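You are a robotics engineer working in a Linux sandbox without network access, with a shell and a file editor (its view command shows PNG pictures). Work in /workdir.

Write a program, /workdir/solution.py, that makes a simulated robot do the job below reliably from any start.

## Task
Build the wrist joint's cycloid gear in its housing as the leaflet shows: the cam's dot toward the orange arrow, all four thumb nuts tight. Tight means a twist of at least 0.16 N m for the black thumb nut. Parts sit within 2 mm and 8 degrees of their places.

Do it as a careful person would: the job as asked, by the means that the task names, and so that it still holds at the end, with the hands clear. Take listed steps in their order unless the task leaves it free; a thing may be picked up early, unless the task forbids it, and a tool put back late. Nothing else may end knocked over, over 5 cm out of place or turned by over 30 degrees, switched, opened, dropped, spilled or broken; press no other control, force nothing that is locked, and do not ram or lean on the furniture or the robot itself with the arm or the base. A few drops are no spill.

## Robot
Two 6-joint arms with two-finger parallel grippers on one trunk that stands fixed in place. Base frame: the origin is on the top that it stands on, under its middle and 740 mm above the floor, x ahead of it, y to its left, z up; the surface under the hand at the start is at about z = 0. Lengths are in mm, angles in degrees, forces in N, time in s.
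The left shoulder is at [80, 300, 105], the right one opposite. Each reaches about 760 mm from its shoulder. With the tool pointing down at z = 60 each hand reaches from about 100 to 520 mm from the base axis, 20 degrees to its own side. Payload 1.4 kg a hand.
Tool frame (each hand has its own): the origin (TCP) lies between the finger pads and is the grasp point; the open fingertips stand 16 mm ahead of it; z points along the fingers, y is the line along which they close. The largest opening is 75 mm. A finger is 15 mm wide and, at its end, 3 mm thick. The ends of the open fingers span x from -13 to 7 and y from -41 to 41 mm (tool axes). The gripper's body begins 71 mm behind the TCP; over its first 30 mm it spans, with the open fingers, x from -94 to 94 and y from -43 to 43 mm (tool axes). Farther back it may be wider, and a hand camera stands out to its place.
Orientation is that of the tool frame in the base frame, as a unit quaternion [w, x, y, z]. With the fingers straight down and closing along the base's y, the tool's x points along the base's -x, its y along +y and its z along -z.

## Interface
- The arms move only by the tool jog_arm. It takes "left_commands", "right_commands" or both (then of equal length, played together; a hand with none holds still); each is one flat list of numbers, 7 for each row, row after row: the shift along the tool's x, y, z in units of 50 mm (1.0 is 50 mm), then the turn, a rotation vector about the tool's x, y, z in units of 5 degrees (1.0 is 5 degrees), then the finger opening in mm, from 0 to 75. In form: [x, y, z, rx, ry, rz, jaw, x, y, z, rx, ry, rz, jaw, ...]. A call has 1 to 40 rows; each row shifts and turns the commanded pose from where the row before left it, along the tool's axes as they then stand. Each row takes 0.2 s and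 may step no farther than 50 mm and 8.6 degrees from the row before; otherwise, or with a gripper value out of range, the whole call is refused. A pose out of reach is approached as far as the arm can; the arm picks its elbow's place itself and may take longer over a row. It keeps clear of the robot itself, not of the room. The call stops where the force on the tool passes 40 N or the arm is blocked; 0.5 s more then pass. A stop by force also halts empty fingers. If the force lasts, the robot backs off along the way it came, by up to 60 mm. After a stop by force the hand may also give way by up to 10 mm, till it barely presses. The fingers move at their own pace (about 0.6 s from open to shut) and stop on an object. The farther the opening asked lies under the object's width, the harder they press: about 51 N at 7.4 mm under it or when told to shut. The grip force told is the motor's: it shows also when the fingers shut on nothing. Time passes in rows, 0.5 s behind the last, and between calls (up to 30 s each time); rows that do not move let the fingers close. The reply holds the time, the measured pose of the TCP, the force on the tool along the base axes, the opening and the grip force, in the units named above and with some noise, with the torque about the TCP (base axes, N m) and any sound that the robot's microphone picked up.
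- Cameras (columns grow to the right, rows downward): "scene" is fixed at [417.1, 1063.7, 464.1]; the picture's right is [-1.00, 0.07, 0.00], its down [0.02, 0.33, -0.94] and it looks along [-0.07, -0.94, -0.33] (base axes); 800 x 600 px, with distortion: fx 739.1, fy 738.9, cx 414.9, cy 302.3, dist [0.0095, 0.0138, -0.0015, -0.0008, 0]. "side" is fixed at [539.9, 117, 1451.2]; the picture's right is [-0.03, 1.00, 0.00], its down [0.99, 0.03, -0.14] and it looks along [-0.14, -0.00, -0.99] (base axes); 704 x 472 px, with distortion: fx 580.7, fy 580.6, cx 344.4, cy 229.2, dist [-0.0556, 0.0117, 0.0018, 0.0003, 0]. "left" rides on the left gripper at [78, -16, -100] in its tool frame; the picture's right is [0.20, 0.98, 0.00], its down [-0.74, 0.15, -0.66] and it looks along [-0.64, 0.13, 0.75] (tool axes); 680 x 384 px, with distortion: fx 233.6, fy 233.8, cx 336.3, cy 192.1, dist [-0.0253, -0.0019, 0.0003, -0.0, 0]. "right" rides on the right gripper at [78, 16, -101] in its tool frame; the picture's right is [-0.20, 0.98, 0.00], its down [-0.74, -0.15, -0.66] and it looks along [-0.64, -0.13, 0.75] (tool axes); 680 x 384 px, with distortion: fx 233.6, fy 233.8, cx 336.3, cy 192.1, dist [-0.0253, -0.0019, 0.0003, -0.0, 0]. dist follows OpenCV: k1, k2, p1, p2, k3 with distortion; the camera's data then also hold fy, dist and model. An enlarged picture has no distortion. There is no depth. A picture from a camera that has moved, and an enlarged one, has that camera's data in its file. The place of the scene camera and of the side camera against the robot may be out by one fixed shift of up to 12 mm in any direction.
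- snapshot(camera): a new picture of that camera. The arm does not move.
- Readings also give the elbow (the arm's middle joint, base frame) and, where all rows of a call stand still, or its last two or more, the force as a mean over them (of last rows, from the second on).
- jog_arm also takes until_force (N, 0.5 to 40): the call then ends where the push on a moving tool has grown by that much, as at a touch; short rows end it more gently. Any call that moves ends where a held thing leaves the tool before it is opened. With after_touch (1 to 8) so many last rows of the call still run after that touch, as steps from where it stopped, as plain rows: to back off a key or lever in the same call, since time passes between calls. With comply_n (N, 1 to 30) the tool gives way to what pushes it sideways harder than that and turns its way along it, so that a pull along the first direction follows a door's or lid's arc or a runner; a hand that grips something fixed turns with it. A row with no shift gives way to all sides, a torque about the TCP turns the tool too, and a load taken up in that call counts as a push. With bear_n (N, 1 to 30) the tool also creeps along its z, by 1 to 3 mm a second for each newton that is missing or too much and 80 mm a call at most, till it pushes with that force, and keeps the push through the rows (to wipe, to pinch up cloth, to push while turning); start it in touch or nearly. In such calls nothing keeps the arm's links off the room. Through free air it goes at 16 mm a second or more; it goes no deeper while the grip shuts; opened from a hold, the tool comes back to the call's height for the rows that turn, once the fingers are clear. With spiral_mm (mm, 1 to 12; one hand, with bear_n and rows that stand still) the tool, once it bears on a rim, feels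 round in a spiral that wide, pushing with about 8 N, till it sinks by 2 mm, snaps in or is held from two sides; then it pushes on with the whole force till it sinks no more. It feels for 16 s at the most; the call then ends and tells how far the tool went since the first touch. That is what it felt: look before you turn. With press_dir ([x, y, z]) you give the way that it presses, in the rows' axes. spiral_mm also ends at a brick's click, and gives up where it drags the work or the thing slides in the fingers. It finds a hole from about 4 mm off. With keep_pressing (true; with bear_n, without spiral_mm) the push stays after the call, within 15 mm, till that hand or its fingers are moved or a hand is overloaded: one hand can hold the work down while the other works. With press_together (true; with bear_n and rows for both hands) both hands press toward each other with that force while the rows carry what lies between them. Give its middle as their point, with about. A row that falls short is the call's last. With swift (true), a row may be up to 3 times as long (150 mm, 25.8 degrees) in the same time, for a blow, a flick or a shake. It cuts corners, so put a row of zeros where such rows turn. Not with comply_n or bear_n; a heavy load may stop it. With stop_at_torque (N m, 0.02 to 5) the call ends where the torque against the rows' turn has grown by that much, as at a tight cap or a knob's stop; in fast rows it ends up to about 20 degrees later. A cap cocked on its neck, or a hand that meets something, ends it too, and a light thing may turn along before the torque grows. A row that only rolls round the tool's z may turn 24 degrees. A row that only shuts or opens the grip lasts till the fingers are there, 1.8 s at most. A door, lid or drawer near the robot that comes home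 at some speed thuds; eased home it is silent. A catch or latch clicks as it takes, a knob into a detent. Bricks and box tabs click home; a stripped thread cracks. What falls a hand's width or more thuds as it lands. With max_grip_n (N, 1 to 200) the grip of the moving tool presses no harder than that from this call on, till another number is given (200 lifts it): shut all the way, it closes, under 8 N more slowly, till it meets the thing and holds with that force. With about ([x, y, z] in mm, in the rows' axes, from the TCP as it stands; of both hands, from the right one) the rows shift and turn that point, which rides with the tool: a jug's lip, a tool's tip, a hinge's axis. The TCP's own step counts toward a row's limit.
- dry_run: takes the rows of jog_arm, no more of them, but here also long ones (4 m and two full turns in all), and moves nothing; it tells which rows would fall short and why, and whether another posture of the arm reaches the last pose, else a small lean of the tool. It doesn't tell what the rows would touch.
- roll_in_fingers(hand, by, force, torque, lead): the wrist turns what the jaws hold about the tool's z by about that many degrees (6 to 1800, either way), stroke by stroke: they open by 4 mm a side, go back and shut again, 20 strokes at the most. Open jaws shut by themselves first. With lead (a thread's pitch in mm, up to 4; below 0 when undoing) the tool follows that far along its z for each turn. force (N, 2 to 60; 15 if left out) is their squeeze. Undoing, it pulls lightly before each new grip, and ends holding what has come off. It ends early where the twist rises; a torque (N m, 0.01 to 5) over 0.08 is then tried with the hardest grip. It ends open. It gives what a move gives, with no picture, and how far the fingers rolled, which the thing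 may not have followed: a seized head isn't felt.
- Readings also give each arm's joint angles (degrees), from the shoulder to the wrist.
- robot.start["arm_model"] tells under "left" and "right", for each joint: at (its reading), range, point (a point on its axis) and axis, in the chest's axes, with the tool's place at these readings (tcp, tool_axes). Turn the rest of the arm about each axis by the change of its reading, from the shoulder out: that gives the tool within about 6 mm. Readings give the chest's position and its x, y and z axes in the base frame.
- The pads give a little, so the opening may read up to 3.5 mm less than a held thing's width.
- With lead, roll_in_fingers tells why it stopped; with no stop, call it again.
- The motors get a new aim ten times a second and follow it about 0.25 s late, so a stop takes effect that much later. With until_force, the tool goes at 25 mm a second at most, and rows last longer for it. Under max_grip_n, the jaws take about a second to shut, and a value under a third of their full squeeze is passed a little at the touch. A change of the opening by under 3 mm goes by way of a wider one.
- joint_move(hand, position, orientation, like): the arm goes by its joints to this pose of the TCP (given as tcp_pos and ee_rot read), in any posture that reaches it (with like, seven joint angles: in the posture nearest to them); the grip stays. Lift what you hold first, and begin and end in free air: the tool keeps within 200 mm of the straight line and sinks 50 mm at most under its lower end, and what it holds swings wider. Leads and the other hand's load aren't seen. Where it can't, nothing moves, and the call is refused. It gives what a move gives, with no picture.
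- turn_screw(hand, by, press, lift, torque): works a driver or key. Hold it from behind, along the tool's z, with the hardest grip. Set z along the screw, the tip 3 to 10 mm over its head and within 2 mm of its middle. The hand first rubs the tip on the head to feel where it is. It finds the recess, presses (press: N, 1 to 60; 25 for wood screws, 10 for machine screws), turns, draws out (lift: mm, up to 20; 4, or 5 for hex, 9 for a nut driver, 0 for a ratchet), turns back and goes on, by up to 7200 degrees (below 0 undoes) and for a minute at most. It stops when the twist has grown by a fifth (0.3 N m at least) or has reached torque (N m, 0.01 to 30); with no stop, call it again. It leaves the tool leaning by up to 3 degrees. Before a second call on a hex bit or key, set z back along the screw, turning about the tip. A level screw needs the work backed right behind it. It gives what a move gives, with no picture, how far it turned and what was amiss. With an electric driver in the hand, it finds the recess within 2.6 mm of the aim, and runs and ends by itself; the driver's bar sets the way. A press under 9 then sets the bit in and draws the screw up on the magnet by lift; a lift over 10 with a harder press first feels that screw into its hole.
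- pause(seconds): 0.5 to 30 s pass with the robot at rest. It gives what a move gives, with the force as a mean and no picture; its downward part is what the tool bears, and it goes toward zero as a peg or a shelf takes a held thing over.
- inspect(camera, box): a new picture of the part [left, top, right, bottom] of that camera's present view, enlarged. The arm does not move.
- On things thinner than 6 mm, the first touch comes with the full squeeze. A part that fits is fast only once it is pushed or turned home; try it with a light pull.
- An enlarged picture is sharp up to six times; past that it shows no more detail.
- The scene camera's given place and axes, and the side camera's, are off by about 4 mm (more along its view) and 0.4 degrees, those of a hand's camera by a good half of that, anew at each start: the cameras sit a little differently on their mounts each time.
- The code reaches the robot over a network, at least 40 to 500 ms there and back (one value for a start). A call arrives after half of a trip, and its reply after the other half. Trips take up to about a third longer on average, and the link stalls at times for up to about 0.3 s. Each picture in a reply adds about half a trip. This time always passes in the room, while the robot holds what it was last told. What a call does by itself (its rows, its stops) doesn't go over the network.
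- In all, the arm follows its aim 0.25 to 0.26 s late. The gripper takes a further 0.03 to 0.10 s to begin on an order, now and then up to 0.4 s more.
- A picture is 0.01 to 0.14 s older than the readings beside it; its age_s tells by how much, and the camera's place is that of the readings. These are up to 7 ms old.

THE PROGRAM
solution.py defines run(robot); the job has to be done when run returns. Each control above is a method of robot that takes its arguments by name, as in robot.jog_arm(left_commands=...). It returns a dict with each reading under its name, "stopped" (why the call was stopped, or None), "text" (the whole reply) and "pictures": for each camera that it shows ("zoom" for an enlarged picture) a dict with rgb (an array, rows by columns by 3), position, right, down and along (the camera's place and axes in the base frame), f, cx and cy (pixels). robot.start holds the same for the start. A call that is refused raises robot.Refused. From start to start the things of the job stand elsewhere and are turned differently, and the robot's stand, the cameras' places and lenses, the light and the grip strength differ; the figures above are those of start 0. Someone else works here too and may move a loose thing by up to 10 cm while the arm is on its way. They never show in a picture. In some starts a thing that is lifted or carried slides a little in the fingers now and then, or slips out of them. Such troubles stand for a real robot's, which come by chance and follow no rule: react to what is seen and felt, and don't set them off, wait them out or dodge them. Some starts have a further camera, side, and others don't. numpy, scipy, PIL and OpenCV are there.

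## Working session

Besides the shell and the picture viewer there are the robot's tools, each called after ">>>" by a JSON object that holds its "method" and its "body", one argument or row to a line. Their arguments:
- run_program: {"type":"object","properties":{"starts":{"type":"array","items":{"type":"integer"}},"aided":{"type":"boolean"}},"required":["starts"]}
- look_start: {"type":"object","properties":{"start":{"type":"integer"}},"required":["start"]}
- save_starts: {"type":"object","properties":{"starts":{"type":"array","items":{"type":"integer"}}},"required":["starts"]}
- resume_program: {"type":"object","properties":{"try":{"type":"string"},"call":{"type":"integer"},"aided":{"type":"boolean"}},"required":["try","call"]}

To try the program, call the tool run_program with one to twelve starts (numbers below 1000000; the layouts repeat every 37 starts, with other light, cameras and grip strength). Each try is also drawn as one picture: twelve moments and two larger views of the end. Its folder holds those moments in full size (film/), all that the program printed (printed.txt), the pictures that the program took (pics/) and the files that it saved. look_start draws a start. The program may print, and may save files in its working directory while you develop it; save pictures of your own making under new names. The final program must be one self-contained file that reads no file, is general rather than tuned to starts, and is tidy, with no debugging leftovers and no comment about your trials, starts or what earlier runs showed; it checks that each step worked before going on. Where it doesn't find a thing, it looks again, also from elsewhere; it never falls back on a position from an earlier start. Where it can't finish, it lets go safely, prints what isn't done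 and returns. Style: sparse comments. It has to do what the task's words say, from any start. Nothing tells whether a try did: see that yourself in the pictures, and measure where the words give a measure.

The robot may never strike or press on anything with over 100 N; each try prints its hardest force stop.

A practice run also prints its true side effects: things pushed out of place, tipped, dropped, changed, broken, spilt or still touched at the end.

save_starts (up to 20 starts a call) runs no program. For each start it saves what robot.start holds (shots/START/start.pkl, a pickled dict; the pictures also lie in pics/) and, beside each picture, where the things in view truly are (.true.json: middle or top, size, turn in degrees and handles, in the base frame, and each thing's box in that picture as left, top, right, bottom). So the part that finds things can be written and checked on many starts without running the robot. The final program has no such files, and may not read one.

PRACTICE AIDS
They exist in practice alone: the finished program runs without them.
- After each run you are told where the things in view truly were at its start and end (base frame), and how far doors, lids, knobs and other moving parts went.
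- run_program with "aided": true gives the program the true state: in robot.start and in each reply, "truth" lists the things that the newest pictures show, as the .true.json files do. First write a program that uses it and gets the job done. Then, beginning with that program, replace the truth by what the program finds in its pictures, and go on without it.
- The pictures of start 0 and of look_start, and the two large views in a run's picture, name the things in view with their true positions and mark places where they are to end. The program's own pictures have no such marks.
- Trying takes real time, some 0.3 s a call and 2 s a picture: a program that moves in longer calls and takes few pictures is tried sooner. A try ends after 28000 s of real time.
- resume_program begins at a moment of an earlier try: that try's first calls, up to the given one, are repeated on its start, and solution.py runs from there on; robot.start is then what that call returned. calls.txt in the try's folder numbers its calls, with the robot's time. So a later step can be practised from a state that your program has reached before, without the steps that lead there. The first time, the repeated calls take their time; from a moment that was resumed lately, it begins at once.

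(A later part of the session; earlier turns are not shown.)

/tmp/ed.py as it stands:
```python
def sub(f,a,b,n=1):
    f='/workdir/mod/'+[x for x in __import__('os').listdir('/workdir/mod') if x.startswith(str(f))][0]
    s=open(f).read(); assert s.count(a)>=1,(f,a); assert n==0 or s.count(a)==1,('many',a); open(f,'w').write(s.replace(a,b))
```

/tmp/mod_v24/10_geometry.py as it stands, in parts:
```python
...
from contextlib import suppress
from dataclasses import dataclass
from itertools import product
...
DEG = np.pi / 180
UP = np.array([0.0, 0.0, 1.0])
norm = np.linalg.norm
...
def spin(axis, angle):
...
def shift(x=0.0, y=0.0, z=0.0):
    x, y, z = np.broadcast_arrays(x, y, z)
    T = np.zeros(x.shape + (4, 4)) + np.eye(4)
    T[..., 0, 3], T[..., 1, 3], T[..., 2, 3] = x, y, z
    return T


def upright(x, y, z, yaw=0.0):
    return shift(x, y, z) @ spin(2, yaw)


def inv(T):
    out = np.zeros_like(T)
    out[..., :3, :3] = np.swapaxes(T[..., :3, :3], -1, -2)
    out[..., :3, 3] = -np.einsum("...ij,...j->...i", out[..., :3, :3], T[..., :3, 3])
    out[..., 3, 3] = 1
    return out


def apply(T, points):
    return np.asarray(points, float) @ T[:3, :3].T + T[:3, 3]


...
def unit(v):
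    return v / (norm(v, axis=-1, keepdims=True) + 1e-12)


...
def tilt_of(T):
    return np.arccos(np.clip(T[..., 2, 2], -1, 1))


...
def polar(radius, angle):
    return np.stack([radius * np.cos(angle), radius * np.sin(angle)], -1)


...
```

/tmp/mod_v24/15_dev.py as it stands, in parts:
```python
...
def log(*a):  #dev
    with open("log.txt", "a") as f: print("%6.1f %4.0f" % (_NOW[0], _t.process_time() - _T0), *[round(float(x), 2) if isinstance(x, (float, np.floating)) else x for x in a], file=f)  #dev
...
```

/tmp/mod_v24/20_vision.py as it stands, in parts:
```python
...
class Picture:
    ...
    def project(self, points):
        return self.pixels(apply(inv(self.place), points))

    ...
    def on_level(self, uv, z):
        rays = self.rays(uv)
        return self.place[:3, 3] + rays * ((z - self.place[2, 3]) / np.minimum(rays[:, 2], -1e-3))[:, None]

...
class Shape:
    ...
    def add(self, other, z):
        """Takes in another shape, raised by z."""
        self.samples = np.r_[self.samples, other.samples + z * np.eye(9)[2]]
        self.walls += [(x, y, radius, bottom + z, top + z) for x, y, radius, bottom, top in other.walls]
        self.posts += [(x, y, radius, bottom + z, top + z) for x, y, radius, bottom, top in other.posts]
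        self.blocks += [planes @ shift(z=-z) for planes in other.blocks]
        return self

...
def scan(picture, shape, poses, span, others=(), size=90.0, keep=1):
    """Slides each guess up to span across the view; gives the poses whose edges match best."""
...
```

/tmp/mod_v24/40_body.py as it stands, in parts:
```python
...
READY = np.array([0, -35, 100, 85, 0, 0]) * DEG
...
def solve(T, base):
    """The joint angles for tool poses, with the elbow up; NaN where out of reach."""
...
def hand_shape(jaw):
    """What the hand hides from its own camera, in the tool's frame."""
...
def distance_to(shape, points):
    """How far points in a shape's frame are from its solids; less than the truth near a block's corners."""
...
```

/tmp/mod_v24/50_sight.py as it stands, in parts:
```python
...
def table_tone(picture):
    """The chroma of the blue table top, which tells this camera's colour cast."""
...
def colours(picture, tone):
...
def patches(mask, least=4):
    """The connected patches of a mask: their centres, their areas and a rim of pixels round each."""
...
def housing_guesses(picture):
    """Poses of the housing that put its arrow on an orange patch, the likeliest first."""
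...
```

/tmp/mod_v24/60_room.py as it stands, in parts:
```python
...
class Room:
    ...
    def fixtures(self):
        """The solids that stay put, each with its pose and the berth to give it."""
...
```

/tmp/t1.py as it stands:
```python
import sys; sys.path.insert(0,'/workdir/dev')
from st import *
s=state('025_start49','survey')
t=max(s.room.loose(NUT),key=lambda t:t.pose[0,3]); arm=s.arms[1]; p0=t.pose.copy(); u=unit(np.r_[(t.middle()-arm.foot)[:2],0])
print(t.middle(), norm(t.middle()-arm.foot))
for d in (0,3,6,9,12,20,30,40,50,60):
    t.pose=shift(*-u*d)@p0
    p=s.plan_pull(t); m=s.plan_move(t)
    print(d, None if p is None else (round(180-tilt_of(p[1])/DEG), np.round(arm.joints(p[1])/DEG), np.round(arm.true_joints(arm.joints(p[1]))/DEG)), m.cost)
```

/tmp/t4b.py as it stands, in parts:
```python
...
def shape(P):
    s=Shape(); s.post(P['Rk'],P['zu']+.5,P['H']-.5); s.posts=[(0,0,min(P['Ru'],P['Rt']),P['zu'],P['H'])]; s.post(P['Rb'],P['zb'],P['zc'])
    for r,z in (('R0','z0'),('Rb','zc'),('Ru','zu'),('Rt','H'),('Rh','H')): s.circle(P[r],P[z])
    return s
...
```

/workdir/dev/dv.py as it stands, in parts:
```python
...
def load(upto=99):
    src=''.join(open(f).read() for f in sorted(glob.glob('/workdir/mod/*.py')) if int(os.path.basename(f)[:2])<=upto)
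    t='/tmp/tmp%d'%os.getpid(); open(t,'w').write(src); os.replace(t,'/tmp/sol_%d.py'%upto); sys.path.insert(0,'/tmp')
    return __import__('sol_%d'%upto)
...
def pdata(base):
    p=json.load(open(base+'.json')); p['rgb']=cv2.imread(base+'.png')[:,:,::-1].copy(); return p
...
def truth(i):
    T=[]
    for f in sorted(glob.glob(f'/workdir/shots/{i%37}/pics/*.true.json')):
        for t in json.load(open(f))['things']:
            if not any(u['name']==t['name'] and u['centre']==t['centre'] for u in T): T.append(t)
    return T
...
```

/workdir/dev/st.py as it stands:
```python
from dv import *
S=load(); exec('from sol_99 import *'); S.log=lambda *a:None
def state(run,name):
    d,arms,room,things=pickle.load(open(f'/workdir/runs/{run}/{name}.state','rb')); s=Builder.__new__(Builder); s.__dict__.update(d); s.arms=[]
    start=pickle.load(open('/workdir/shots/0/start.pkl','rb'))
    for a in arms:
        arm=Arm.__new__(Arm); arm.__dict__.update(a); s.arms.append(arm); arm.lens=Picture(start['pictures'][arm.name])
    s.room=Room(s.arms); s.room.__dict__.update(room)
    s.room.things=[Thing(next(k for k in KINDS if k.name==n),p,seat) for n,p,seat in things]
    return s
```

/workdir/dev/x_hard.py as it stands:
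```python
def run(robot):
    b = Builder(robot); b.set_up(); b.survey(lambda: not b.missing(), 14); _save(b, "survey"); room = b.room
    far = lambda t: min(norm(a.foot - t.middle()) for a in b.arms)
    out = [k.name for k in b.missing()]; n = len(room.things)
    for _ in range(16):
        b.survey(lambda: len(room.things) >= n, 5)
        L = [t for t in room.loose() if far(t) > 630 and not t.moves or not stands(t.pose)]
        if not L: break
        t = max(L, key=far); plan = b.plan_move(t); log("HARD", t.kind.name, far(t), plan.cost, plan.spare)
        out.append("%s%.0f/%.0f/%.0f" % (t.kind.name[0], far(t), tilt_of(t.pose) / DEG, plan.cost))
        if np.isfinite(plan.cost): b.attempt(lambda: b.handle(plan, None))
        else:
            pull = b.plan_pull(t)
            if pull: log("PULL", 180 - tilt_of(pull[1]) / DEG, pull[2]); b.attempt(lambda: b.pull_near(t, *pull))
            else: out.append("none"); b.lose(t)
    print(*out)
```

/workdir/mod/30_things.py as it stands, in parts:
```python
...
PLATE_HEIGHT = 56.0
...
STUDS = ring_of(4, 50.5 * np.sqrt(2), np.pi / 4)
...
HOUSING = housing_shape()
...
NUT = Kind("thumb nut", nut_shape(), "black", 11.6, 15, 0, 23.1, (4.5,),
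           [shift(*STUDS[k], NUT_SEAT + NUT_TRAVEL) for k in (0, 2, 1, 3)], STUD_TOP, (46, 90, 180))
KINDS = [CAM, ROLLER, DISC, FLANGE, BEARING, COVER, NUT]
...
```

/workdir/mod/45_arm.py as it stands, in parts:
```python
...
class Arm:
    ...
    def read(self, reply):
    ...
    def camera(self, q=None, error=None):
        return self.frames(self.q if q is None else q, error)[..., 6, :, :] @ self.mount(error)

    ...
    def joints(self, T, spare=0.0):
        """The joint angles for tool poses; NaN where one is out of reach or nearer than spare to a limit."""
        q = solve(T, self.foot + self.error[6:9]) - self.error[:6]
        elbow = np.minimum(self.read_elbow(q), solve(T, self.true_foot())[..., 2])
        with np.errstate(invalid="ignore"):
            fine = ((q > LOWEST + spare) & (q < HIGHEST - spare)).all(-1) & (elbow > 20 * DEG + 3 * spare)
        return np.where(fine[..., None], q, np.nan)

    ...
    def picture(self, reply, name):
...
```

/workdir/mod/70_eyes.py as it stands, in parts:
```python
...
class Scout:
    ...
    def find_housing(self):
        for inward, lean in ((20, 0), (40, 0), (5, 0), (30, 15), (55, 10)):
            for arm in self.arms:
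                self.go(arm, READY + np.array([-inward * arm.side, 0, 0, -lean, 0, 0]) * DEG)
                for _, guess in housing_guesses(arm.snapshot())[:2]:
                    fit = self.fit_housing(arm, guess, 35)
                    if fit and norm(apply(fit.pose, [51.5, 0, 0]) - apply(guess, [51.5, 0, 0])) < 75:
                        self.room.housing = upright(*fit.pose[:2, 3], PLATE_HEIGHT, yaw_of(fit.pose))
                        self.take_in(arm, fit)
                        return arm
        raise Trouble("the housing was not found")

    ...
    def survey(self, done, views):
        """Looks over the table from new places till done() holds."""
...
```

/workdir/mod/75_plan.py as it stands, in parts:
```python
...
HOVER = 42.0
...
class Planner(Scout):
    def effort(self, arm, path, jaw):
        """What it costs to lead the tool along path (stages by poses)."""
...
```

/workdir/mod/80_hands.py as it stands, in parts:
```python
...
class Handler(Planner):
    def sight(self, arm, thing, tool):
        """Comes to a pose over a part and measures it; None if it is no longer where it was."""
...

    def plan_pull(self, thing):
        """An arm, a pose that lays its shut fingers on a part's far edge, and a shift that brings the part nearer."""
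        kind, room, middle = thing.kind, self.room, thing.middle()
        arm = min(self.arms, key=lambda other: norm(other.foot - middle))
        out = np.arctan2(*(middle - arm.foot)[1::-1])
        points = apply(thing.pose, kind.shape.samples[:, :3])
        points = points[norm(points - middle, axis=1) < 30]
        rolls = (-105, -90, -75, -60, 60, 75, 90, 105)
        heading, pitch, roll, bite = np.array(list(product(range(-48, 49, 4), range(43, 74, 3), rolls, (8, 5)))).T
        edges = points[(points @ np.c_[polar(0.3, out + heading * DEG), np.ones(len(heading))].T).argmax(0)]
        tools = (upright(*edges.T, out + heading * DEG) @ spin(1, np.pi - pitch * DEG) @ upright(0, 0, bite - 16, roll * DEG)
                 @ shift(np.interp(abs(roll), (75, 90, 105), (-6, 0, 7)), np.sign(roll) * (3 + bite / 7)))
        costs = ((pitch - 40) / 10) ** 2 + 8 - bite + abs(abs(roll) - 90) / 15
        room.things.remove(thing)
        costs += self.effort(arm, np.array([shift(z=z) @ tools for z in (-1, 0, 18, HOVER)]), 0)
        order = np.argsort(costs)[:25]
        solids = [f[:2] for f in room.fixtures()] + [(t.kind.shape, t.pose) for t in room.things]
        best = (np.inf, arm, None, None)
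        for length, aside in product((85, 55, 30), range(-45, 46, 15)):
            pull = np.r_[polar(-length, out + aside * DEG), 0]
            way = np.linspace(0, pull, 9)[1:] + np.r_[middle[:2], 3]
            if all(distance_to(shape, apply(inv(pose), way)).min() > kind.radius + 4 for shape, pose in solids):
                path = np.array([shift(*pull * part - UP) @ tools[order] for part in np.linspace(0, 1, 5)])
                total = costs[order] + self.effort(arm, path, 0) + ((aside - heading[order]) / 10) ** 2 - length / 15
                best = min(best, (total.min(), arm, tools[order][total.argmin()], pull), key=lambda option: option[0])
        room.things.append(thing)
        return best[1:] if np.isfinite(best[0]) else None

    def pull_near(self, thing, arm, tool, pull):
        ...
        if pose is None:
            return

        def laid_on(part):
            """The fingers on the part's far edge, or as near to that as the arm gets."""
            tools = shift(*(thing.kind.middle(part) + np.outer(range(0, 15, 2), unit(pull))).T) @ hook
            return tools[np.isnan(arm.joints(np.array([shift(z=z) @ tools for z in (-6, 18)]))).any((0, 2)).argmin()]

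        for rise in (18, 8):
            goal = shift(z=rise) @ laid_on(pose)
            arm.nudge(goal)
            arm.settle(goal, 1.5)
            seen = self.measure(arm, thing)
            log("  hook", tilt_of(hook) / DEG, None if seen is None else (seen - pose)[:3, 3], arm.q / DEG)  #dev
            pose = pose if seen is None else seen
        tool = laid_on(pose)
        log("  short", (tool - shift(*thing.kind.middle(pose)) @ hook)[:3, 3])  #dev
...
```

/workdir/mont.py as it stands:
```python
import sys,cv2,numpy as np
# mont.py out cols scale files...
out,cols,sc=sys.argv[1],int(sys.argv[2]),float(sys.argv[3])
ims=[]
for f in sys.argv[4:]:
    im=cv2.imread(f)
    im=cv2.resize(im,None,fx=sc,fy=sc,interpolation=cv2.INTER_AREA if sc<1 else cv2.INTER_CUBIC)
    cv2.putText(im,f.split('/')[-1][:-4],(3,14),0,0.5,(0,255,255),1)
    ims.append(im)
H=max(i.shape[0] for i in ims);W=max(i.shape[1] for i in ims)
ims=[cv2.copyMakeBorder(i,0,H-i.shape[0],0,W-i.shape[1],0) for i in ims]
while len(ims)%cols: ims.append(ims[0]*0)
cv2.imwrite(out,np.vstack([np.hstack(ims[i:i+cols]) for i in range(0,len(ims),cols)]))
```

```bash
cd /workdir && python3 - <<'E'
import sys; sys.path.insert(0,'/tmp')
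from ed import sub
sub(30,'(46, 90, 180)','(48, 90, 180)')
s=open('/workdir/mod/80_hands.py').read()
a=s.index('    def plan_pull'); b=s.index('        for rise in (18, 8):')
s=s[:a]+'''    def plan_pull(self, thing, short=0.0):
        """An arm, a pose that lays its shut fingers on a part's far edge, and a shift that brings the part nearer.

        The arm may fall short of that pose by the given distance."""
        kind, room, middle = thing.kind, self.room, thing.middle()
        arm = min(self.arms, key=lambda other: norm(other.foot - middle))
        out = np.arctan2(*(middle - arm.foot)[1::-1])
        points = apply(thing.pose, kind.shape.samples[:, :3])
        points = points[norm(points - middle, axis=1) < 30]
        rolls = (-105, -90, -75, -60, 60, 75, 90, 105)
        heading, pitch, roll, bite = np.array(list(product(range(-48, 49, 4), range(43, 74, 3), rolls, (8, 5)))).T
        edges = points[(points @ np.c_[polar(0.3, out + heading * DEG), np.ones(len(heading))].T).argmax(0)]
        tools = (upright(*edges.T, out + heading * DEG) @ spin(1, np.pi - pitch * DEG) @ upright(0, 0, bite - 16, roll * DEG)
                 @ shift(np.interp(abs(roll), (75, 90, 105), (-6, 0, 7)), np.sign(roll) * (3 + bite / 7)))
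        reached = shift(*polar(-short, out)) @ tools
        costs = ((pitch - 40) / 10) ** 2 + 8 - bite + abs(abs(roll) - 90) / 15
        room.things.remove(thing)
        costs += self.effort(arm, np.array([shift(z=z) @ reached for z in (-1, 0, 18, HOVER)]), 0)
        order = np.argsort(costs)[:25]
        solids = [f[:2] for f in room.fixtures()] + [(t.kind.shape, t.pose) for t in room.things]
        best = (np.inf, arm, None, None)
        for length, aside in product((85, 55, 30), range(-45, 46, 15)):
            pull = np.r_[polar(-length, out + aside * DEG), 0]
            way = np.linspace(0, pull, 9)[1:] + np.r_[middle[:2], 3]
            if all(distance_to(shape, apply(inv(pose), way)).min() > kind.radius + 4 for shape, pose in solids):
                path = np.array([shift(*pull * part - UP) @ reached[order] for part in np.linspace(0, 1, 5)])
                total = costs[order] + self.effort(arm, path, 0) + ((aside - heading[order]) / 10) ** 2 - length / 15
                best = min(best, (total.min(), arm, tools[order][total.argmin()], pull), key=lambda option: option[0])
        room.things.append(thing)
        if np.isfinite(best[0]):
            return best[1:]
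        return self.plan_pull(thing, short + 6) if short < 18 else None

    def pull_near(self, thing, arm, tool, pull):
        """Draws a part that lies beyond grasp over the table."""
        arm.jaw, hook = 0.0, shift(*-thing.middle()) @ tool
        shortfalls = np.outer(np.arange(0, 25, 1.5), unit((arm.foot - thing.middle()) * (1, 1, 0)))

        def laid_on(part, rises=(-6, 18)):
            """The fingers on the part's far edge, or as near to that as the arm gets."""
            tools = shift(*(thing.kind.middle(part) + shortfalls).T) @ hook
            return tools[np.isnan(arm.joints(np.array([shift(z=z) @ tools for z in rises]))).any((0, 2)).argmin()]

        pose = self.sight(arm, thing, shift(z=HOVER) @ laid_on(thing.pose, [HOVER]))
        if pose is None:
            return
'''+s[b:]
open('/workdir/mod/80_hands.py','w').write(s)
E
sed -n '/^    def pull_near/,$p' mod/80_hands.py | tail -32; python3 /tmp/t1.py | head -4; ./build.sh dev/x_hard.py
```

```text
        if pose is None:
            return
        for rise in (18, 8):
            goal = shift(z=rise) @ laid_on(pose)
            arm.nudge(goal)
            arm.settle(goal, 1.5)
            seen = self.measure(arm, thing)
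            log("  hook", tilt_of(hook) / DEG, None if seen is None else (seen - pose)[:3, 3], arm.q / DEG)  #dev
            pose = pose if seen is None else seen
        tool = laid_on(pose)
        log("  short", (tool - shift(*thing.kind.middle(pose)) @ hook)[:3, 3])  #dev
        arm.settle(shift(z=4) @ tool, 1.0)
        parts = np.linspace(0, 1, 1 + round(norm(pull) / (0.75 * thing.kind.radius)))
        path = arm.joints(np.array([shift(*pull * part - 6 * UP) @ tool for part in parts]))
        if np.isnan(path).any():
            raise Trouble(f"the {thing.kind.name} is out of reach")
        path += arm.aimed() - arm.q
        arm.move(path[:1], 4)
        log("  press", (arm.tool() - tool)[:3, 3], arm.force, show("press", arm.zoom(cage(pose, 30, 20))))  #dev
        start = shift(z=-thing.kind.lowest(pose)) @ pose
        for q in path[1:]:
            arm.move([q], 5)
            thing.pose = shift(*(arm.tool() - tool)[:2, 3]) @ start
            seen = self.measure(arm, thing)
            log("  pulled", (arm.tool() - tool)[:3, 3], arm.force, None if seen is None else ((seen - thing.pose)[:3, 3], tilt_of(seen) / DEG))  #dev
            if seen is not None and norm((thing.kind.middle(seen) - thing.middle())[:2]) > 6:
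                thing.pose = shift(z=-thing.kind.lowest(seen)) @ seen
                break
        arm.nudge(shift(z=HOVER) @ arm.tool())
        self.notice(arm)


[ 768.13 -188.72    7.5 ] 716.8590808906295
0 (67, array([nan, nan, nan, nan, nan, nan]), array([nan, nan, nan, nan, nan, nan])) inf
3 (70, array([ 4., 78., 39.,  1., -7., 88.]), array([  5.,  69.,  61., -20.,  -4.,  89.])) inf
6 (67, array([ 5., 76., 40.,  4., -2., 89.]), array([  6.,  67.,  62., -16.,   1.,  90.])) inf
2401 solution.py
```

>>> {"method": "run_program", "body": {
  "starts": [49,92,95]
}}

```text
start 49: the program crashed; ended at 170 s after 51 calls; force stops 0; side effects: none; picture: runs/026_start49/film.png
truly, at the start (base frame, mm): eccentric cam middle [179.0, -95.0, 9.0], turned -31.0 degrees; bronze roller middle [276.0, 101.0, 8.0], turned -139.0 degrees; bronze roller middle [215.0, 66.0, 8.0], turned 42.0 degrees; bronze roller middle [186.0, 4.0, 8.0], turned -67.0 degrees; bronze roller middle [213.0, 167.0, 8.0], turned -17.0 degrees; bronze roller middle [49.0, 160.0, 8.0], turned -105.0 degrees; bronze roller middle [357.0, 255.0, 8.0], turned 63.0 degrees; bronze roller middle [198.0, 290.0, 8.0], turned 28.0 degrees; bronze roller middle [380.0, 80.0, 8.0], turned 70.0 degrees; cycloid disc middle [273.0, 10.0, 12.0], turned -11.0 degrees; output flange middle [643.0, -318.0, 20.0], turned -123.0 degrees; ball bearing middle [488.0, -60.0, 5.0], turned 164.0 degrees; gear cover middle [531.0, -175.0, 11.0], turned -54.0 degrees; black thumb nut middle [255.0, -74.0, 8.0], turned -120.0 degrees; black thumb nut middle [362.0, -205.0, 8.0], turned 145.0 degrees; black thumb nut middle [371.0, -335.0, 8.0], turned -37.0 degrees
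truly, at the end (base frame, mm): eccentric cam middle [179.0, -95.0, 9.0], turned -31.0 degrees; bronze roller middle [276.0, 101.0, 8.0], turned -139.0 degrees; bronze roller middle [215.0, 66.0, 8.0], turned 42.0 degrees; bronze roller middle [186.0, 4.0, 8.0], turned -67.0 degrees; bronze roller middle [213.0, 167.0, 8.0], turned -17.0 degrees; bronze roller middle [49.0, 160.0, 8.0], turned -105.0 degrees; bronze roller middle [357.0, 255.0, 8.0], turned 63.0 degrees; bronze roller middle [198.0, 290.0, 8.0], turned 28.0 degrees; bronze roller middle [380.0, 80.0, 8.0], turned 70.0 degrees; cycloid disc middle [273.0, 10.0, 12.0], turned -11.0 degrees; output flange middle [643.0, -318.0, 20.0], turned -123.0 degrees; ball bearing middle [488.0, -60.0, 5.0], turned 164.0 degrees; gear cover middle [531.0, -175.0, 11.0], turned -54.0 degrees; black thumb nut middle [255.0, -74.0, 8.0], turned -120.0 degrees; black thumb nut middle [362.0, -205.0, 8.0], turned 145.0 degrees; black thumb nut middle [371.0, -335.0, 8.0], turned -37.0 degrees
Traceback (most recent call last):
  File "solution.py", line 2387, in run
    b = Builder(robot); b.set_up(); b.survey(lambda: not b.missing(), 14); _save(b, "survey"); room = b.room
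                        ~~~~~~~~^^
  File "solution.py", line 1447, in set_up
    first = self.find_housing()
  File "solution.py", line 1338, in find_housing
    raise Trouble("the housing was not found")
<run_path>.Trouble: the housing was not found

start 92: the program ran to its end; ended at 391 s after 208 calls; force stops 0; side effects: none; picture: runs/026_start92/film.png
truly, at the start (base frame, mm): eccentric cam middle [288.0, -176.0, 9.0], turned -165.0 degrees; bronze roller middle [506.0, -46.0, 8.0], turned -115.0 degrees; bronze roller middle [171.0, 59.0, 8.0], turned 145.0 degrees; bronze roller middle [325.0, -191.0, 8.0], turned -130.0 degrees; bronze roller middle [297.0, 283.0, 8.0], turned 161.0 degrees; bronze roller middle [79.0, 136.0, 8.0], turned -154.0 degrees; bronze roller middle [140.0, 90.0, 8.0], turned 40.0 degrees; bronze roller middle [318.0, 12.0, 8.0], turned -67.0 degrees; bronze roller middle [293.0, 100.0, 8.0], turned 88.0 degrees; cycloid disc middle [240.0, -96.0, 12.0], turned 15.0 degrees; output flange middle [678.0, -270.0, 20.0], turned 168.0 degrees; ball bearing middle [337.0, -301.0, 5.0], turned -158.0 degrees; gear cover middle [507.0, -193.0, 11.0], turned 53.0 degrees; black thumb nut middle [773.0, -135.0, 8.0], turned 138.0 degrees; black thumb nut middle [485.0, -371.0, 8.0], turned -73.0 degrees; black thumb nut middle [642.0, -420.0, 8.0], turned 68.0 degrees
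truly, at the end (base frame, mm): eccentric cam middle [288.0, -176.0, 9.0], turned -165.0 degrees; bronze roller middle [506.0, -46.0, 8.0], turned -115.0 degrees; bronze roller middle [171.0, 59.0, 8.0], turned 145.0 degrees; bronze roller middle [325.0, -191.0, 8.0], turned -130.0 degrees; bronze roller middle [297.0, 283.0, 8.0], turned 161.0 degrees; bronze roller middle [79.0, 136.0, 8.0], turned -154.0 degrees; bronze roller middle [140.0, 90.0, 8.0], turned 40.0 degrees; bronze roller middle [318.0, 12.0, 8.0], turned -67.0 degrees; bronze roller middle [293.0, 100.0, 8.0], turned 88.0 degrees; cycloid disc middle [240.0, -96.0, 12.0], turned 15.0 degrees; output flange middle [678.0, -270.0, 20.0], turned 168.0 degrees; ball bearing middle [337.0, -301.0, 5.0], turned -158.0 degrees; gear cover middle [507.0, -193.0, 11.0], turned 53.0 degrees; black thumb nut middle [448.0, -298.0, 8.0], turned 135.0 degrees; black thumb nut middle [485.0, -371.0, 8.0], turned -73.0 degrees; black thumb nut middle [642.0, -420.0, 8.0], turned 68.0 degrees
t742/0/inf t727/0/inf t714/0/inf t690/0/inf t660/0/3

start 95: the program ran to its end; ended at 285 s after 176 calls; force stops 0; side effects: none; picture: runs/026_start95/film.png
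truly, at the start (base frame, mm): eccentric cam middle [261.0, 206.0, 9.0], turned -118.0 degrees; bronze roller middle [347.0, 5.0, 8.0], turned 57.0 degrees; bronze roller middle [273.0, 74.0, 8.0], turned 91.0 degrees; bronze roller middle [321.0, -37.0, 8.0], turned -69.0 degrees; bronze roller middle [265.0, -174.0, 8.0], turned 123.0 degrees; bronze roller middle [93.0, -29.0, 8.0], turned 72.0 degrees; bronze roller middle [498.0, -128.0, 8.0], turned 153.0 degrees; bronze roller middle [159.0, -3.0, 8.0], turned -102.0 degrees; bronze roller middle [309.0, 107.0, 8.0], turned -124.0 degrees; cycloid disc middle [238.0, -91.0, 12.0], turned 120.0 degrees; output flange middle [518.0, -547.0, 20.0], turned -132.0 degrees; ball bearing middle [458.0, -226.0, 5.0], turned -135.0 degrees; gear cover middle [541.0, -286.0, 11.0], turned -43.0 degrees; black thumb nut middle [289.0, -260.0, 8.0], turned 151.0 degrees; black thumb nut middle [770.0, -265.0, 8.0], turned 80.0 degrees; black thumb nut middle [577.0, -448.0, 8.0], turned 158.0 degrees
truly, at the end (base frame, mm): eccentric cam middle [261.0, 206.0, 9.0], turned -118.0 degrees; bronze roller middle [347.0, 5.0, 8.0], turned 57.0 degrees; bronze roller middle [273.0, 74.0, 8.0], turned 91.0 degrees; bronze roller middle [321.0, -37.0, 8.0], turned -69.0 degrees; bronze roller middle [265.0, -174.0, 8.0], turned 123.0 degrees; bronze roller middle [93.0, -29.0, 8.0], turned 72.0 degrees; bronze roller middle [498.0, -128.0, 8.0], turned 153.0 degrees; bronze roller middle [159.0, -3.0, 8.0], turned -102.0 degrees; bronze roller middle [309.0, 107.0, 8.0], turned -124.0 degrees; cycloid disc middle [238.0, -91.0, 12.0], turned 120.0 degrees; output flange middle [518.0, -547.0, 20.0], turned -132.0 degrees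; ball bearing middle [458.0, -226.0, 5.0], turned -135.0 degrees; gear cover middle [541.0, -286.0, 11.0], turned -43.0 degrees; black thumb nut middle [289.0, -260.0, 8.0], turned 151.0 degrees; black thumb nut middle [415.0, -339.0, 8.0], turned 81.0 degrees; black thumb nut middle [577.0, -448.0, 8.0], turned 158.0 degrees
t720/0/inf t700/0/inf t687/0/inf t668/0/10
```

```bash
cd /workdir && cut -c1-150 runs/026_start49/log.txt | head -30; echo; grep housing runs/025_start49/log.txt | cut -c1-150| head -8; python3 mont.py v/a.png 3 0.55 $(ls runs/026_start49/ov_* | head -9)
```

```text
   7.6    7 housing left 0.18 723 [ 6.14  6.31 -5.1  12.16 17.13 24.78] 1
   7.6   12 housing left 0.21 728 [  6.    -2.84 -10.04   0.03  40.82 -34.17] 2
  23.6   22 housing right 0.31 445 [ 2.69  6.2  -3.99 -4.25 14.48 12.38] 3
  23.6   25 housing right 0.32 441 [ 3.24  5.97 -7.87 -5.5  17.92 11.51] 4
  42.3   30 housing left 0.27 383 [ -1.54 -10.21   4.05  -6.2  -18.46  25.  ] 5
  42.3   34 housing left 0.28 432 [ 4.32 -0.58  6.99  1.31  0.63  9.31] 6
  56.1   44 housing right 0.37 763 [ -1.67  -2.14  -1.04  13.8   22.45 -24.14] 7
  56.1   48 housing right 0.34 763 [ -0.35  -3.87   5.58  16.21  22.97 -30.12] 8
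  74.8   54 housing left 0.27 359 [-0.76  3.41  2.87 -4.7  -9.45 21.02] 9
  74.8   58 housing left 0.26 395 [  7.65   9.03   0.55 -13.57  -0.41  10.71] 10
  88.5   69 housing right 0.35 703 [ -5.79   0.26   4.88  -9.27  44.59 -27.53] 11
  88.5   73 housing right 0.27 717 [-3.54 -5.04 10.73 18.59  5.83 10.19] 12
 108.1   79 housing left 0.24 711 [ -5.09   9.73   4.44   9.8  -15.19  21.11] 13
 108.1   84 housing left 0.24 671 [  4.59   5.16  -0.85  -0.01 -38.53  18.16] 14
 122.6   96 housing right 0.42 332 [ -7.47   3.31   1.56   1.14  29.52 -22.32] 15
 122.6   99 housing right 0.44 226 [  3.55  -0.    -3.61   8.69  28.52 -28.82] 16
 143.1  106 housing left 0.21 727 [ 5.   -1.98  3.2  11.45 12.21 17.3 ] 17
 143.1  111 housing left 0.19 651 [-1.93  1.23 -5.45 15.59 31.13 42.62] 18
 160.3  120 housing right 0.35 740 [ -5.74  -1.81   4.86  30.81  34.14 -27.55] 19
 160.3  125 housing right 0.34 750 [ -7.38  -4.32  -5.96  28.82  33.64 -22.98] 20

   7.5    4 housing left 0.2 694 [  0.15  -7.45  -8.47  12.65  38.47 -32.12] 1
   7.5    8 housing left 0.24 710 [ -5.38   6.22  -0.27  29.83 -18.38   9.22] 2
  19.4   15 housing right 0.3 423 [-13.66   1.64  -5.38  -1.25  22.33  25.81] 3
  19.4   20 housing right 0.3 424 [-7.25  1.3   0.33  0.   34.35 30.07] 4
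  36.0   25 housing left 0.22 516 [  9.92   9.81  -0.56 -15.27  18.61  -2.91] 5
  36.0   28 housing left 0.28 438 [ 2.54 -3.31 -1.62 -4.25  3.11  3.94] 6
  49.5   36 housing right 0.32 534 [-5.63 -0.85  0.85  0.06 -3.14  3.86] 7
  49.5   40 housing right 0.31 534 [-5.63 -0.92  4.91  3.33 -6.37  5.91] 8
```

View /workdir/v/a.png

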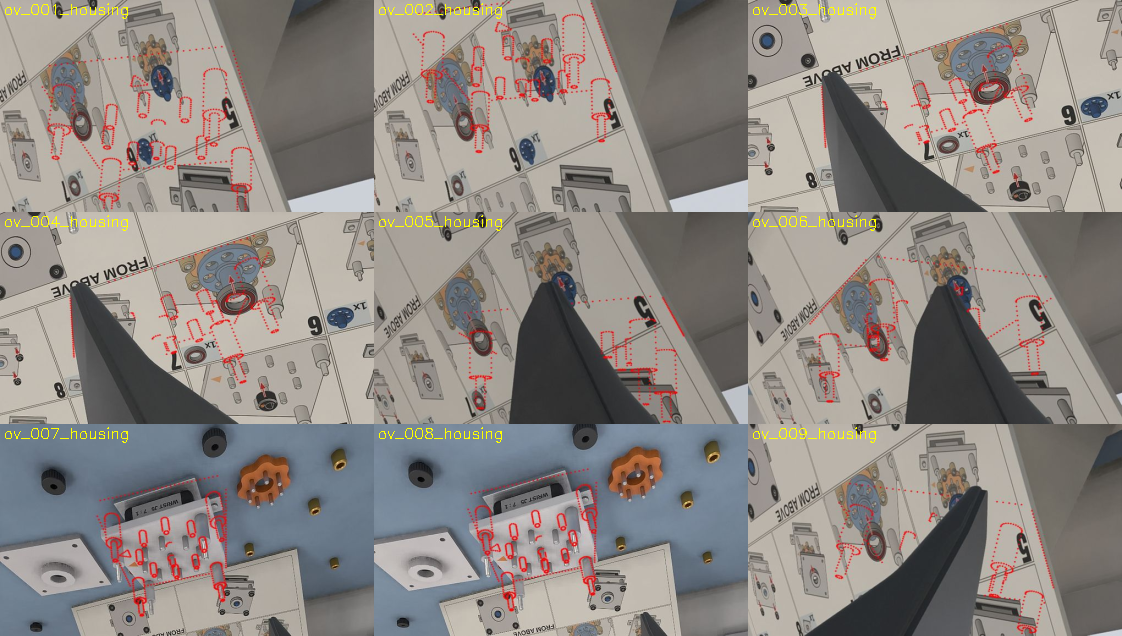

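```bash
cd /workdir && python3 - <<'E'
import glob,re
out={}
for f in sorted(glob.glob('runs/0[12]*/log.txt')):
    q=[float(l.split()[4]) for l in open(f) if l.split()[2:3]==['housing']]
    if not q: continue
    k=next((i for i,x in enumerate(q) if x>0.55),99); fails=sum(x<=0.55 for x in q[k:]) if k<99 else 0
    out.setdefault(int(f.split('start')[1].split('/')[0]),[]).append('%d+%d'%(k,fails))
print({k:' '.join(v) for k,v in sorted(out.items())})
E
sed -n '/^def scan/,$p' mod/20_vision.py; sed -n 1,45p mod/30_things.py
```

```text
{0: '0+0 0+0 0+0', 1: '0+0', 2: '99+0 2+0', 3: '0+0', 4: '0+0', 5: '0+0 0+0 0+0 0+0', 6: '0+0', 7: '0+0 0+0', 17: '0+0 0+0', 18: '2+0 2+0 2+0 2+0 2+0', 21: '0+0 0+0 0+0', 23: '0+0', 25: '0+0 0+0', 28: '2+0 2+0 2+0', 32: '0+0 0+1 0+1 0+0', 34: '6+0 3+0 14+0 6+0', 36: '0+0', 37: '0+0', 45: '0+0', 46: '2+0', 47: '2+0', 48: '0+0', 49: '14+0 15+0 15+0 99+0', 51: '0+0', 52: '0+0', 55: '2+0 2+0', 58: '0+0', 60: '0+0 2+0', 64: '0+0', 69: '2+0', 71: '6+0', 86: '13+0', 92: '0+0 2+0', 95: '0+0', 106: '0+0'}
def scan(picture, shape, poses, span, others=(), size=90.0, keep=1):
    """Slides each guess up to span across the view; gives the poses whose edges match best."""
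    found = []
    scale = None
    for pose in poses:
        _, uv, normals = outline(picture, shape, pose, others)
        if len(uv) < 12:
            continue
        centre = apply(inv(picture.place), pose[:3, 3])
        if scale is None:
            scale = min(1.0, round(size / max(np.ptp(uv, axis=0).max(), 1.0), 1) + 0.05)
            pad = int(np.clip(span * picture.f / centre[2] * scale, 2, 120))
            maps = [np.pad(m, pad + 2, constant_values=0.1) for m in picture.edge_maps(scale)]
        cells = np.rint((uv + 0.5) * scale - 0.5).astype(int) + 2
        bins = np.rint(np.arctan2(normals[:, 1], normals[:, 0]) / np.pi * 12).astype(int) % 12
        score = sum(maps[b][v:v + 2 * pad + 1, u:u + 2 * pad + 1] for b, (u, v) in zip(bins, cells)) / (len(uv) + 10)
        for _ in range(keep):
            v, u = np.unravel_index(score.argmax(), score.shape)
            middle = uv.mean(0)
            a, b = picture.rays([middle, middle + (np.array([u, v]) - pad) / scale])
            found.append((float(score[v, u]), shift(*(b - a) * norm(centre)) @ pose))
            score[max(v - 3, 0):v + 4, max(u - 3, 0):u + 4] = 0
    return sorted(found, key=lambda item: -item[0])


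# ---------------------------------------------------------------- the things of the job

# The housing's frame: origin on top of its plate, x toward the arrow, y toward the leaflet.
PLATE_HEIGHT = 56.0
ECCENTRIC = 2.5
PINS = ring_of(8, 36.3)
STUDS = ring_of(4, 50.5 * np.sqrt(2), np.pi / 4)
DISC_PINS = ring_of(7, 18.6, np.pi / 7)
STUD_TOP = 50.15
COVER_SEAT = 30.0
NUT_SEAT = 38.0
NUT_TRAVEL = 6.0
THREAD_PITCH = 1.0


def housing_shape():
    shape = Shape()
    shape.plate(63, -12, 0)
    shape.blocks.append(box_planes([-52, -52, -PLATE_HEIGHT], [52, 52, -12]))
    arrow = [(47.5, -6, 0), (59.5, 0, 0), (47.5, 6, 0)]
    for k in range(3):
        shape.line(arrow[k - 1], arrow[k], 2.0)
    for pin in PINS:
        shape.post(3.5, 0, 14.8, pin)
        shape.circle(3.5, 0, pin)
        shape.circle(2.3, 16, pin)
    for stud in STUDS:
        shape.post(7, 0, 29.75, stud)
        shape.post(2.9, 29.75, STUD_TOP - 1, stud)
        for radius, z in ((7, 0), (7, 29.75), (2.9, 29.75), (1.95, STUD_TOP)):
            shape.circle(radius, z, stud)
    shape.post(4.75, 0, 17.4, outline=False)
    shape.post(2.8, 17.4, 27)
    shape.circle(4.75, 0, span=2.1)
    shape.circle(4.75, 17.4, span=2.1)
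    shape.circle(1.6, 28)
    return shape


def roller_shape():
    shape = Shape()
    shape.post(7, 1.05, 14.95)
    for radius, z in ((7, 1.05), (5.95, 0), (4.5, 0)):
        shape.circle(radius, z)
        shape.circle(radius, 16 - z)
```

```bash
cd /workdir && grep -n -i snapshot runs/026_start49/calls.txt | head -3; ls runs/026_start49/pics | grep -v json | grep -v zoom | tr '\n' ' '; python3 mont.py v/a.png 2 0.9 $(ls runs/026_start49/pics/*.png | grep -v zoom | grep -v "/000_" | head -6) ; python3 - <<'E'
import sys; sys.path.insert(0,'/workdir/dev')
from dv import *
for i in range(37):
    T=[t for t in truth(i) if 'hous' in t['name'] or 'joint' in t['name']]
    if i<2: print([t['name'] for t in truth(i)][-4:])
    if T: print(i,T[0]['centre'],T[0]['yaw'],end=' | ')
E
```

```text
4:4 7.8 s snapshot
9:9 23.8 s snapshot
14:14 42.5 s snapshot
000_left.png 000_right.png 000_scene.png 000_side.png 005_left.png 012_right.png 019_left.png 026_right.png 034_left.png 041_right.png 048_left.png 055_right.png 062_left.png 069_right.png ['gear cover', 'black thumb nut', 'black thumb nut', 'black thumb nut']
['gear cover', 'black thumb nut', 'black thumb nut', 'black thumb nut']
```

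View /workdir/v/a.png

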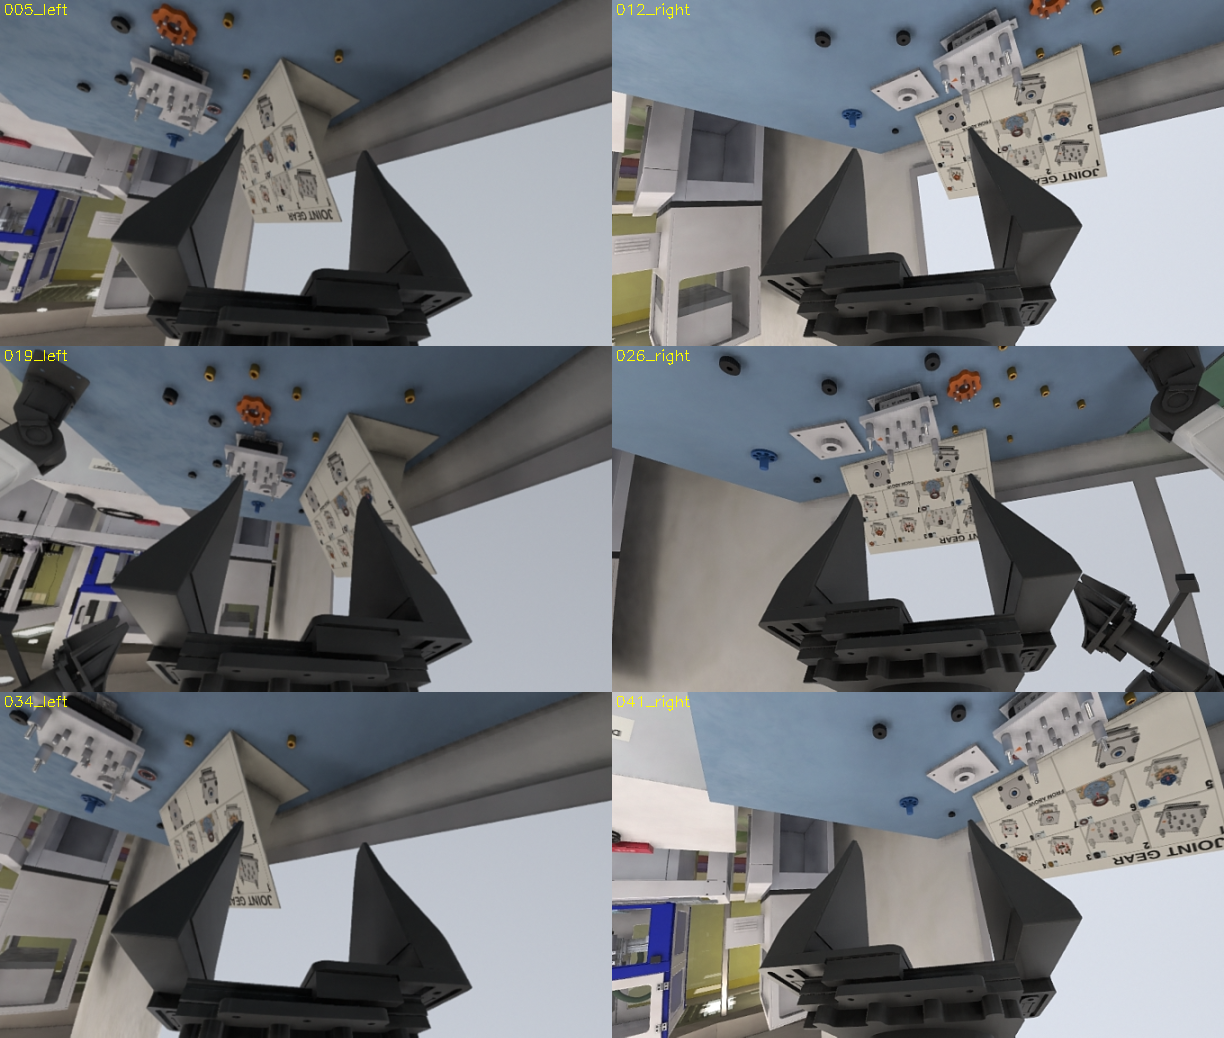

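```bash
cd /workdir && cat > /tmp/h0.py <<'E'
import sys; sys.path.insert(0,'/workdir/dev')
from st import *
T=[]
done=set()
for d in sorted(glob.glob('/workdir/runs/0[12]*_start*'))[::-1]:
    run=os.path.basename(d); n=int(run.split('start')[1]); srun=run if run!='026_start49' else '025_start49'
    if n in done or not os.path.exists(f'/workdir/runs/{srun}/survey.state') or not os.path.exists(d+'/log.txt'): continue
    q=[float(l.split()[4]) for l in open(d+'/log.txt') if l.split()[2:3]==['housing']]
    if not q: continue
    try: s=state(srun,'survey')
    except Exception as e: continue
    done.add(n); k=next((i for i,x in enumerate(q) if x>0.55),19)
    for f in sorted(f for f in glob.glob(d+'/pics/*.png') if 'zoom' not in f and '/000_' not in f)[:k//2+1]:
        p=Picture(pdata(f[:-4])); arm=s.arms['right' in os.path.basename(f)]
        qq=solve(p.told@inv(arm.told_mount),arm.foot)
        T.append((f[:-4],p.told@inv(arm.camera(qq))@s.room.housing,inv(arm.told_mount)))
pickle.dump(T,open('/tmp/hT.pkl','wb')); print(len(T))
print(np.percentile([tilt_of(t[1])/DEG for t in T],[10,50,90,100]),np.percentile([t[1][2,3]-56 for t in T],[0,10,50,90,100]))
E
python3 /tmp/h0.py; cat > /tmp/h1.py <<'E'
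import sys; sys.path.insert(0,'/workdir/dev')
from st import *
if len(sys.argv)>1: exec(open(sys.argv[1]).read())
T=pickle.load(open('/tmp/hT.pkl','rb')); t0=time.time(); out=[]
for f,h,m in T:
    p=Picture(pdata(f)); p.place=p.told; p.hand=(hand_shape(75),m)
    G=housing_guesses(p)
    pts=np.c_[STUDS,np.zeros(4)]; uv=p.project(apply(h,pts)); sz=np.ptp(uv,axis=0).max()
    e=[norm(p.project(apply(g,pts))-uv,axis=1).max()/sz for _,g in G]
    r=next((i for i,x in enumerate(e) if x<0.25),-1)
    name=f.split('start')[1].split('/')[0]+f.split('_')[-1][0]
    out.append('%s:%s'%(name,'-' if r<0 else '%d(%.2f/%.2f d%.0f)'%(r,G[r][0],max([g[0] for g,x in zip(G,e) if x>=.25],default=0),norm(G[r][1][:3,3]-h[:3,3]))))
print(*out); print('top',sum(':0' in o for o in out),'none',sum(':-' in o for o in out),'of',len(out),'t',round((time.time()-t0)/len(T),1))
E
python3 /tmp/h1.py
```

```text
64
[0.8  2.35 7.47 7.89] [-51.96 -42.09  -2.66  14.49  45.38]
95l:- 92l:- 92r:0(0.37/0.00 d7) 49l:- 49r:- 49l:- 49r:- 49l:- 49r:- 49l:- 49r:- 49l:- 49r:- 60l:- 60r:0(0.31/0.00 d14) 106l:- 86l:- 86r:- 86l:- 86r:- 86l:- 86r:- 86l:- 71l:- 71r:- 71l:- 71r:- 69l:- 69r:0(0.37/0.18 d12) 58l:- 55l:- 55r:0(0.33/0.00 d19) 28l:- 28r:0(0.37/0.20 d6) 64l:- 52l:0(0.29/0.00 d22) 51l:0(0.32/0.20 d18) 48l:0(0.33/0.20 d14) 47l:- 47r:0(0.25/0.18 d38) 46l:- 46r:0(0.36/0.00 d4) 45l:0(0.24/0.00 d47) 37l:0(0.33/0.19 d5) 5l:0(0.30/0.00 d19) 34l:- 34r:- 34l:- 34r:- 32l:- 25l:0(0.28/0.20 d19) 21l:- 18l:- 18r:0(0.32/0.00 d16) 17l:- 36l:0(0.36/0.17 d7) 23l:- 7l:- 6l:0(0.36/0.00 d5) 4l:- 3l:0(0.33/0.00 d9) 2l:0(0.25/0.00 d99) 2r:- 0l:0(0.34/0.18 d5)
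top 20 none 44 of 64 t 1.8
```

```bash
cd /workdir && python3 - <<'E'
s=open('/tmp/h0.py').read()
s=s.replace("[:k//2+1]:","[:10]:").replace("        T.append(","        if abs(qq[1:3]-READY[1:3]).max()>4*DEG or abs(qq[4:]).max()>4*DEG: break\n        T.append(")
open('/tmp/h0.py','w').write(s)
E
python3 /tmp/h0.py; cat > /tmp/hg.py <<'E'
def housing_guesses(picture):
    masks = colours(picture, table_tone(picture))
    found, eye = [], picture.place.copy()
    for centre, area, rim in patches(masks["orange"], 3):
        if masks["white"][rim].mean() < 0.25:
            continue
        guesses = []
        for nod in np.array([0, -4, 4, -8, 8]) * DEG:
            picture.place = eye @ spin(0, nod)
            spot = picture.on_level([centre], PLATE_HEIGHT)[0]
            ray = apply(inv(picture.place), spot)
            size = area * ray[2] ** 3 / picture.f ** 2 / (picture.place[2, 3] - PLATE_HEIGHT)
            back = eye @ inv(picture.place); picture.place = eye
            if 8 < size < 200 and norm(spot[:2]) < 750:
                poses = [back @ upright(*spot, yaw) @ shift(-51.5) for yaw in np.arange(0, 360, 6) * DEG]
                guesses += scan(picture, HOUSING, poses, 12, size=70)[:1]
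        found += sorted(guesses, key=lambda item: -item[0])[:1]
    return sorted(found, key=lambda item: -item[0])
E
python3 /tmp/h1.py /tmp/hg.py
```

```text
77
[0.81 2.31 7.43 7.89] [-51.96 -41.75  -2.48  16.24  45.38]
95l:- 95r:0(0.29/0.21 d18) 92l:- 92r:0(0.36/0.30 d9) 49l:- 49r:0(0.30/0.27 d15) 49l:- 49r:0(0.33/0.21 d14) 49l:- 49r:0(0.31/0.22 d11) 49l:- 49r:0(0.35/0.23 d16) 49l:- 49r:0(0.36/0.25 d14) 60l:- 60r:0(0.29/0.00 d17) 106l:- 106r:0(0.38/0.21 d6) 86l:- 86r:0(0.32/0.27 d14) 86l:- 86r:0(0.37/0.19 d12) 86l:- 86r:0(0.33/0.22 d10) 86l:- 86r:0(0.33/0.22 d11) 71l:- 71r:0(0.31/0.20 d7) 71l:- 71r:0(0.29/0.21 d21) 71l:0(0.36/0.21 d12) 69l:- 69r:0(0.35/0.20 d11) 58l:- 58r:0(0.31/0.24 d13) 55l:- 55r:0(0.31/0.00 d22) 28l:- 28r:0(0.36/0.32 d7) 64l:- 64r:0(0.32/0.00 d16) 52l:0(0.33/0.21 d9) 51l:0(0.32/0.20 d17) 48l:1(0.33/0.34 d25) 47l:- 47r:0(0.32/0.18 d5) 46l:- 46r:0(0.37/0.22 d2) 45l:0(0.34/0.00 d9) 37l:0(0.34/0.20 d3) 5l:0(0.35/0.00 d18) 34l:- 34r:0(0.30/0.20 d9) 34l:- 34r:0(0.29/0.22 d19) 34l:0(0.35/0.23 d14) 32l:- 32r:0(0.35/0.00 d7) 25l:0(0.31/0.25 d11) 21l:- 21r:0(0.30/0.21 d19) 18l:- 18r:0(0.31/0.00 d19) 17l:- 17r:0(0.34/0.19 d7) 36l:0(0.36/0.19 d6) 23l:- 23r:0(0.29/0.20 d18) 7l:- 7r:0(0.33/0.00 d7) 6l:0(0.36/0.00 d5) 4l:- 4r:0(0.37/0.00 d5) 3l:0(0.32/0.25 d8) 2l:0(0.34/0.00 d30) 2r:0(0.32/0.26 d13) 0l:0(0.35/0.19 d4)
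top 45 none 31 of 77 t 5.4
```

```bash
cd /workdir && python3 - <<'E'
import sys; sys.path.insert(0,'/tmp')
from ed import sub
s=open('/workdir/mod/50_sight.py').read()
a=s.index('    found = []\n    for centre, area, rim in patches(masks["orange"], 3):')
s=s[:a]+'''    found, nodded = [], copy(picture)
    for centre, area, rim in patches(masks["orange"], 3):
        guesses = []
        # Till it is calibrated, the camera may look a good deal higher or lower than it is read.
        for nod in np.array([0, -4, 4, -8, 8]) * DEG:
            nodded.place = picture.place @ spin(0, nod)
            spot = nodded.on_level([centre], PLATE_HEIGHT)[0]
            size = area * apply(inv(nodded.place), spot)[2] ** 3 / picture.f ** 2 / (picture.place[2, 3] - PLATE_HEIGHT)
            if 8 < size < 200 and norm(spot[:2]) < 750 and masks["white"][rim].mean() > 0.25:
                poses = upright(*spot, np.arange(0, 360, 6) * DEG) @ shift(-51.5)
                guesses += scan(picture, HOUSING, picture.place @ inv(nodded.place) @ poses, 12, size=70)
        found += sorted(guesses, key=lambda item: -item[0])[:1]
    return sorted(found, key=lambda item: -item[0])

'''
open('/workdir/mod/50_sight.py','w').write(s)
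sub(70,'''(30, 15), (55, 10)):
            for arm in self.arms:''','''(30, 15), (55, 10)):
            for arm in self.arms[::-1]:''')
sub(10,'from dataclasses','from copy import copy\nfrom dataclasses')
E
head -22 mod/10_geometry.py; python3 /tmp/h1.py | tail -1; ./build.sh
```

```text
"""Builds the cycloid gear: cam, rollers, disc, flange, bearing, cover and four thumb nuts.

The arms are calibrated on the housing with their own cameras. Every part is found by colour, measured
by fitting its edges, checked in the fingers, set in with a light push and looked at again afterwards.
Lengths are in mm and angles in radians; poses are 4 x 4 matrices.
"""
from contextlib import suppress
from copy import copy
from dataclasses import dataclass
from itertools import product

import cv2
import numpy as np
from scipy.linalg import block_diag
from scipy.sparse.csgraph import dijkstra
from scipy.spatial.transform import Rotation

DEG = np.pi / 180
UP = np.array([0.0, 0.0, 1.0])
norm = np.linalg.norm


top 45 none 31 of 77 t 4.6
2389 solution.py
```

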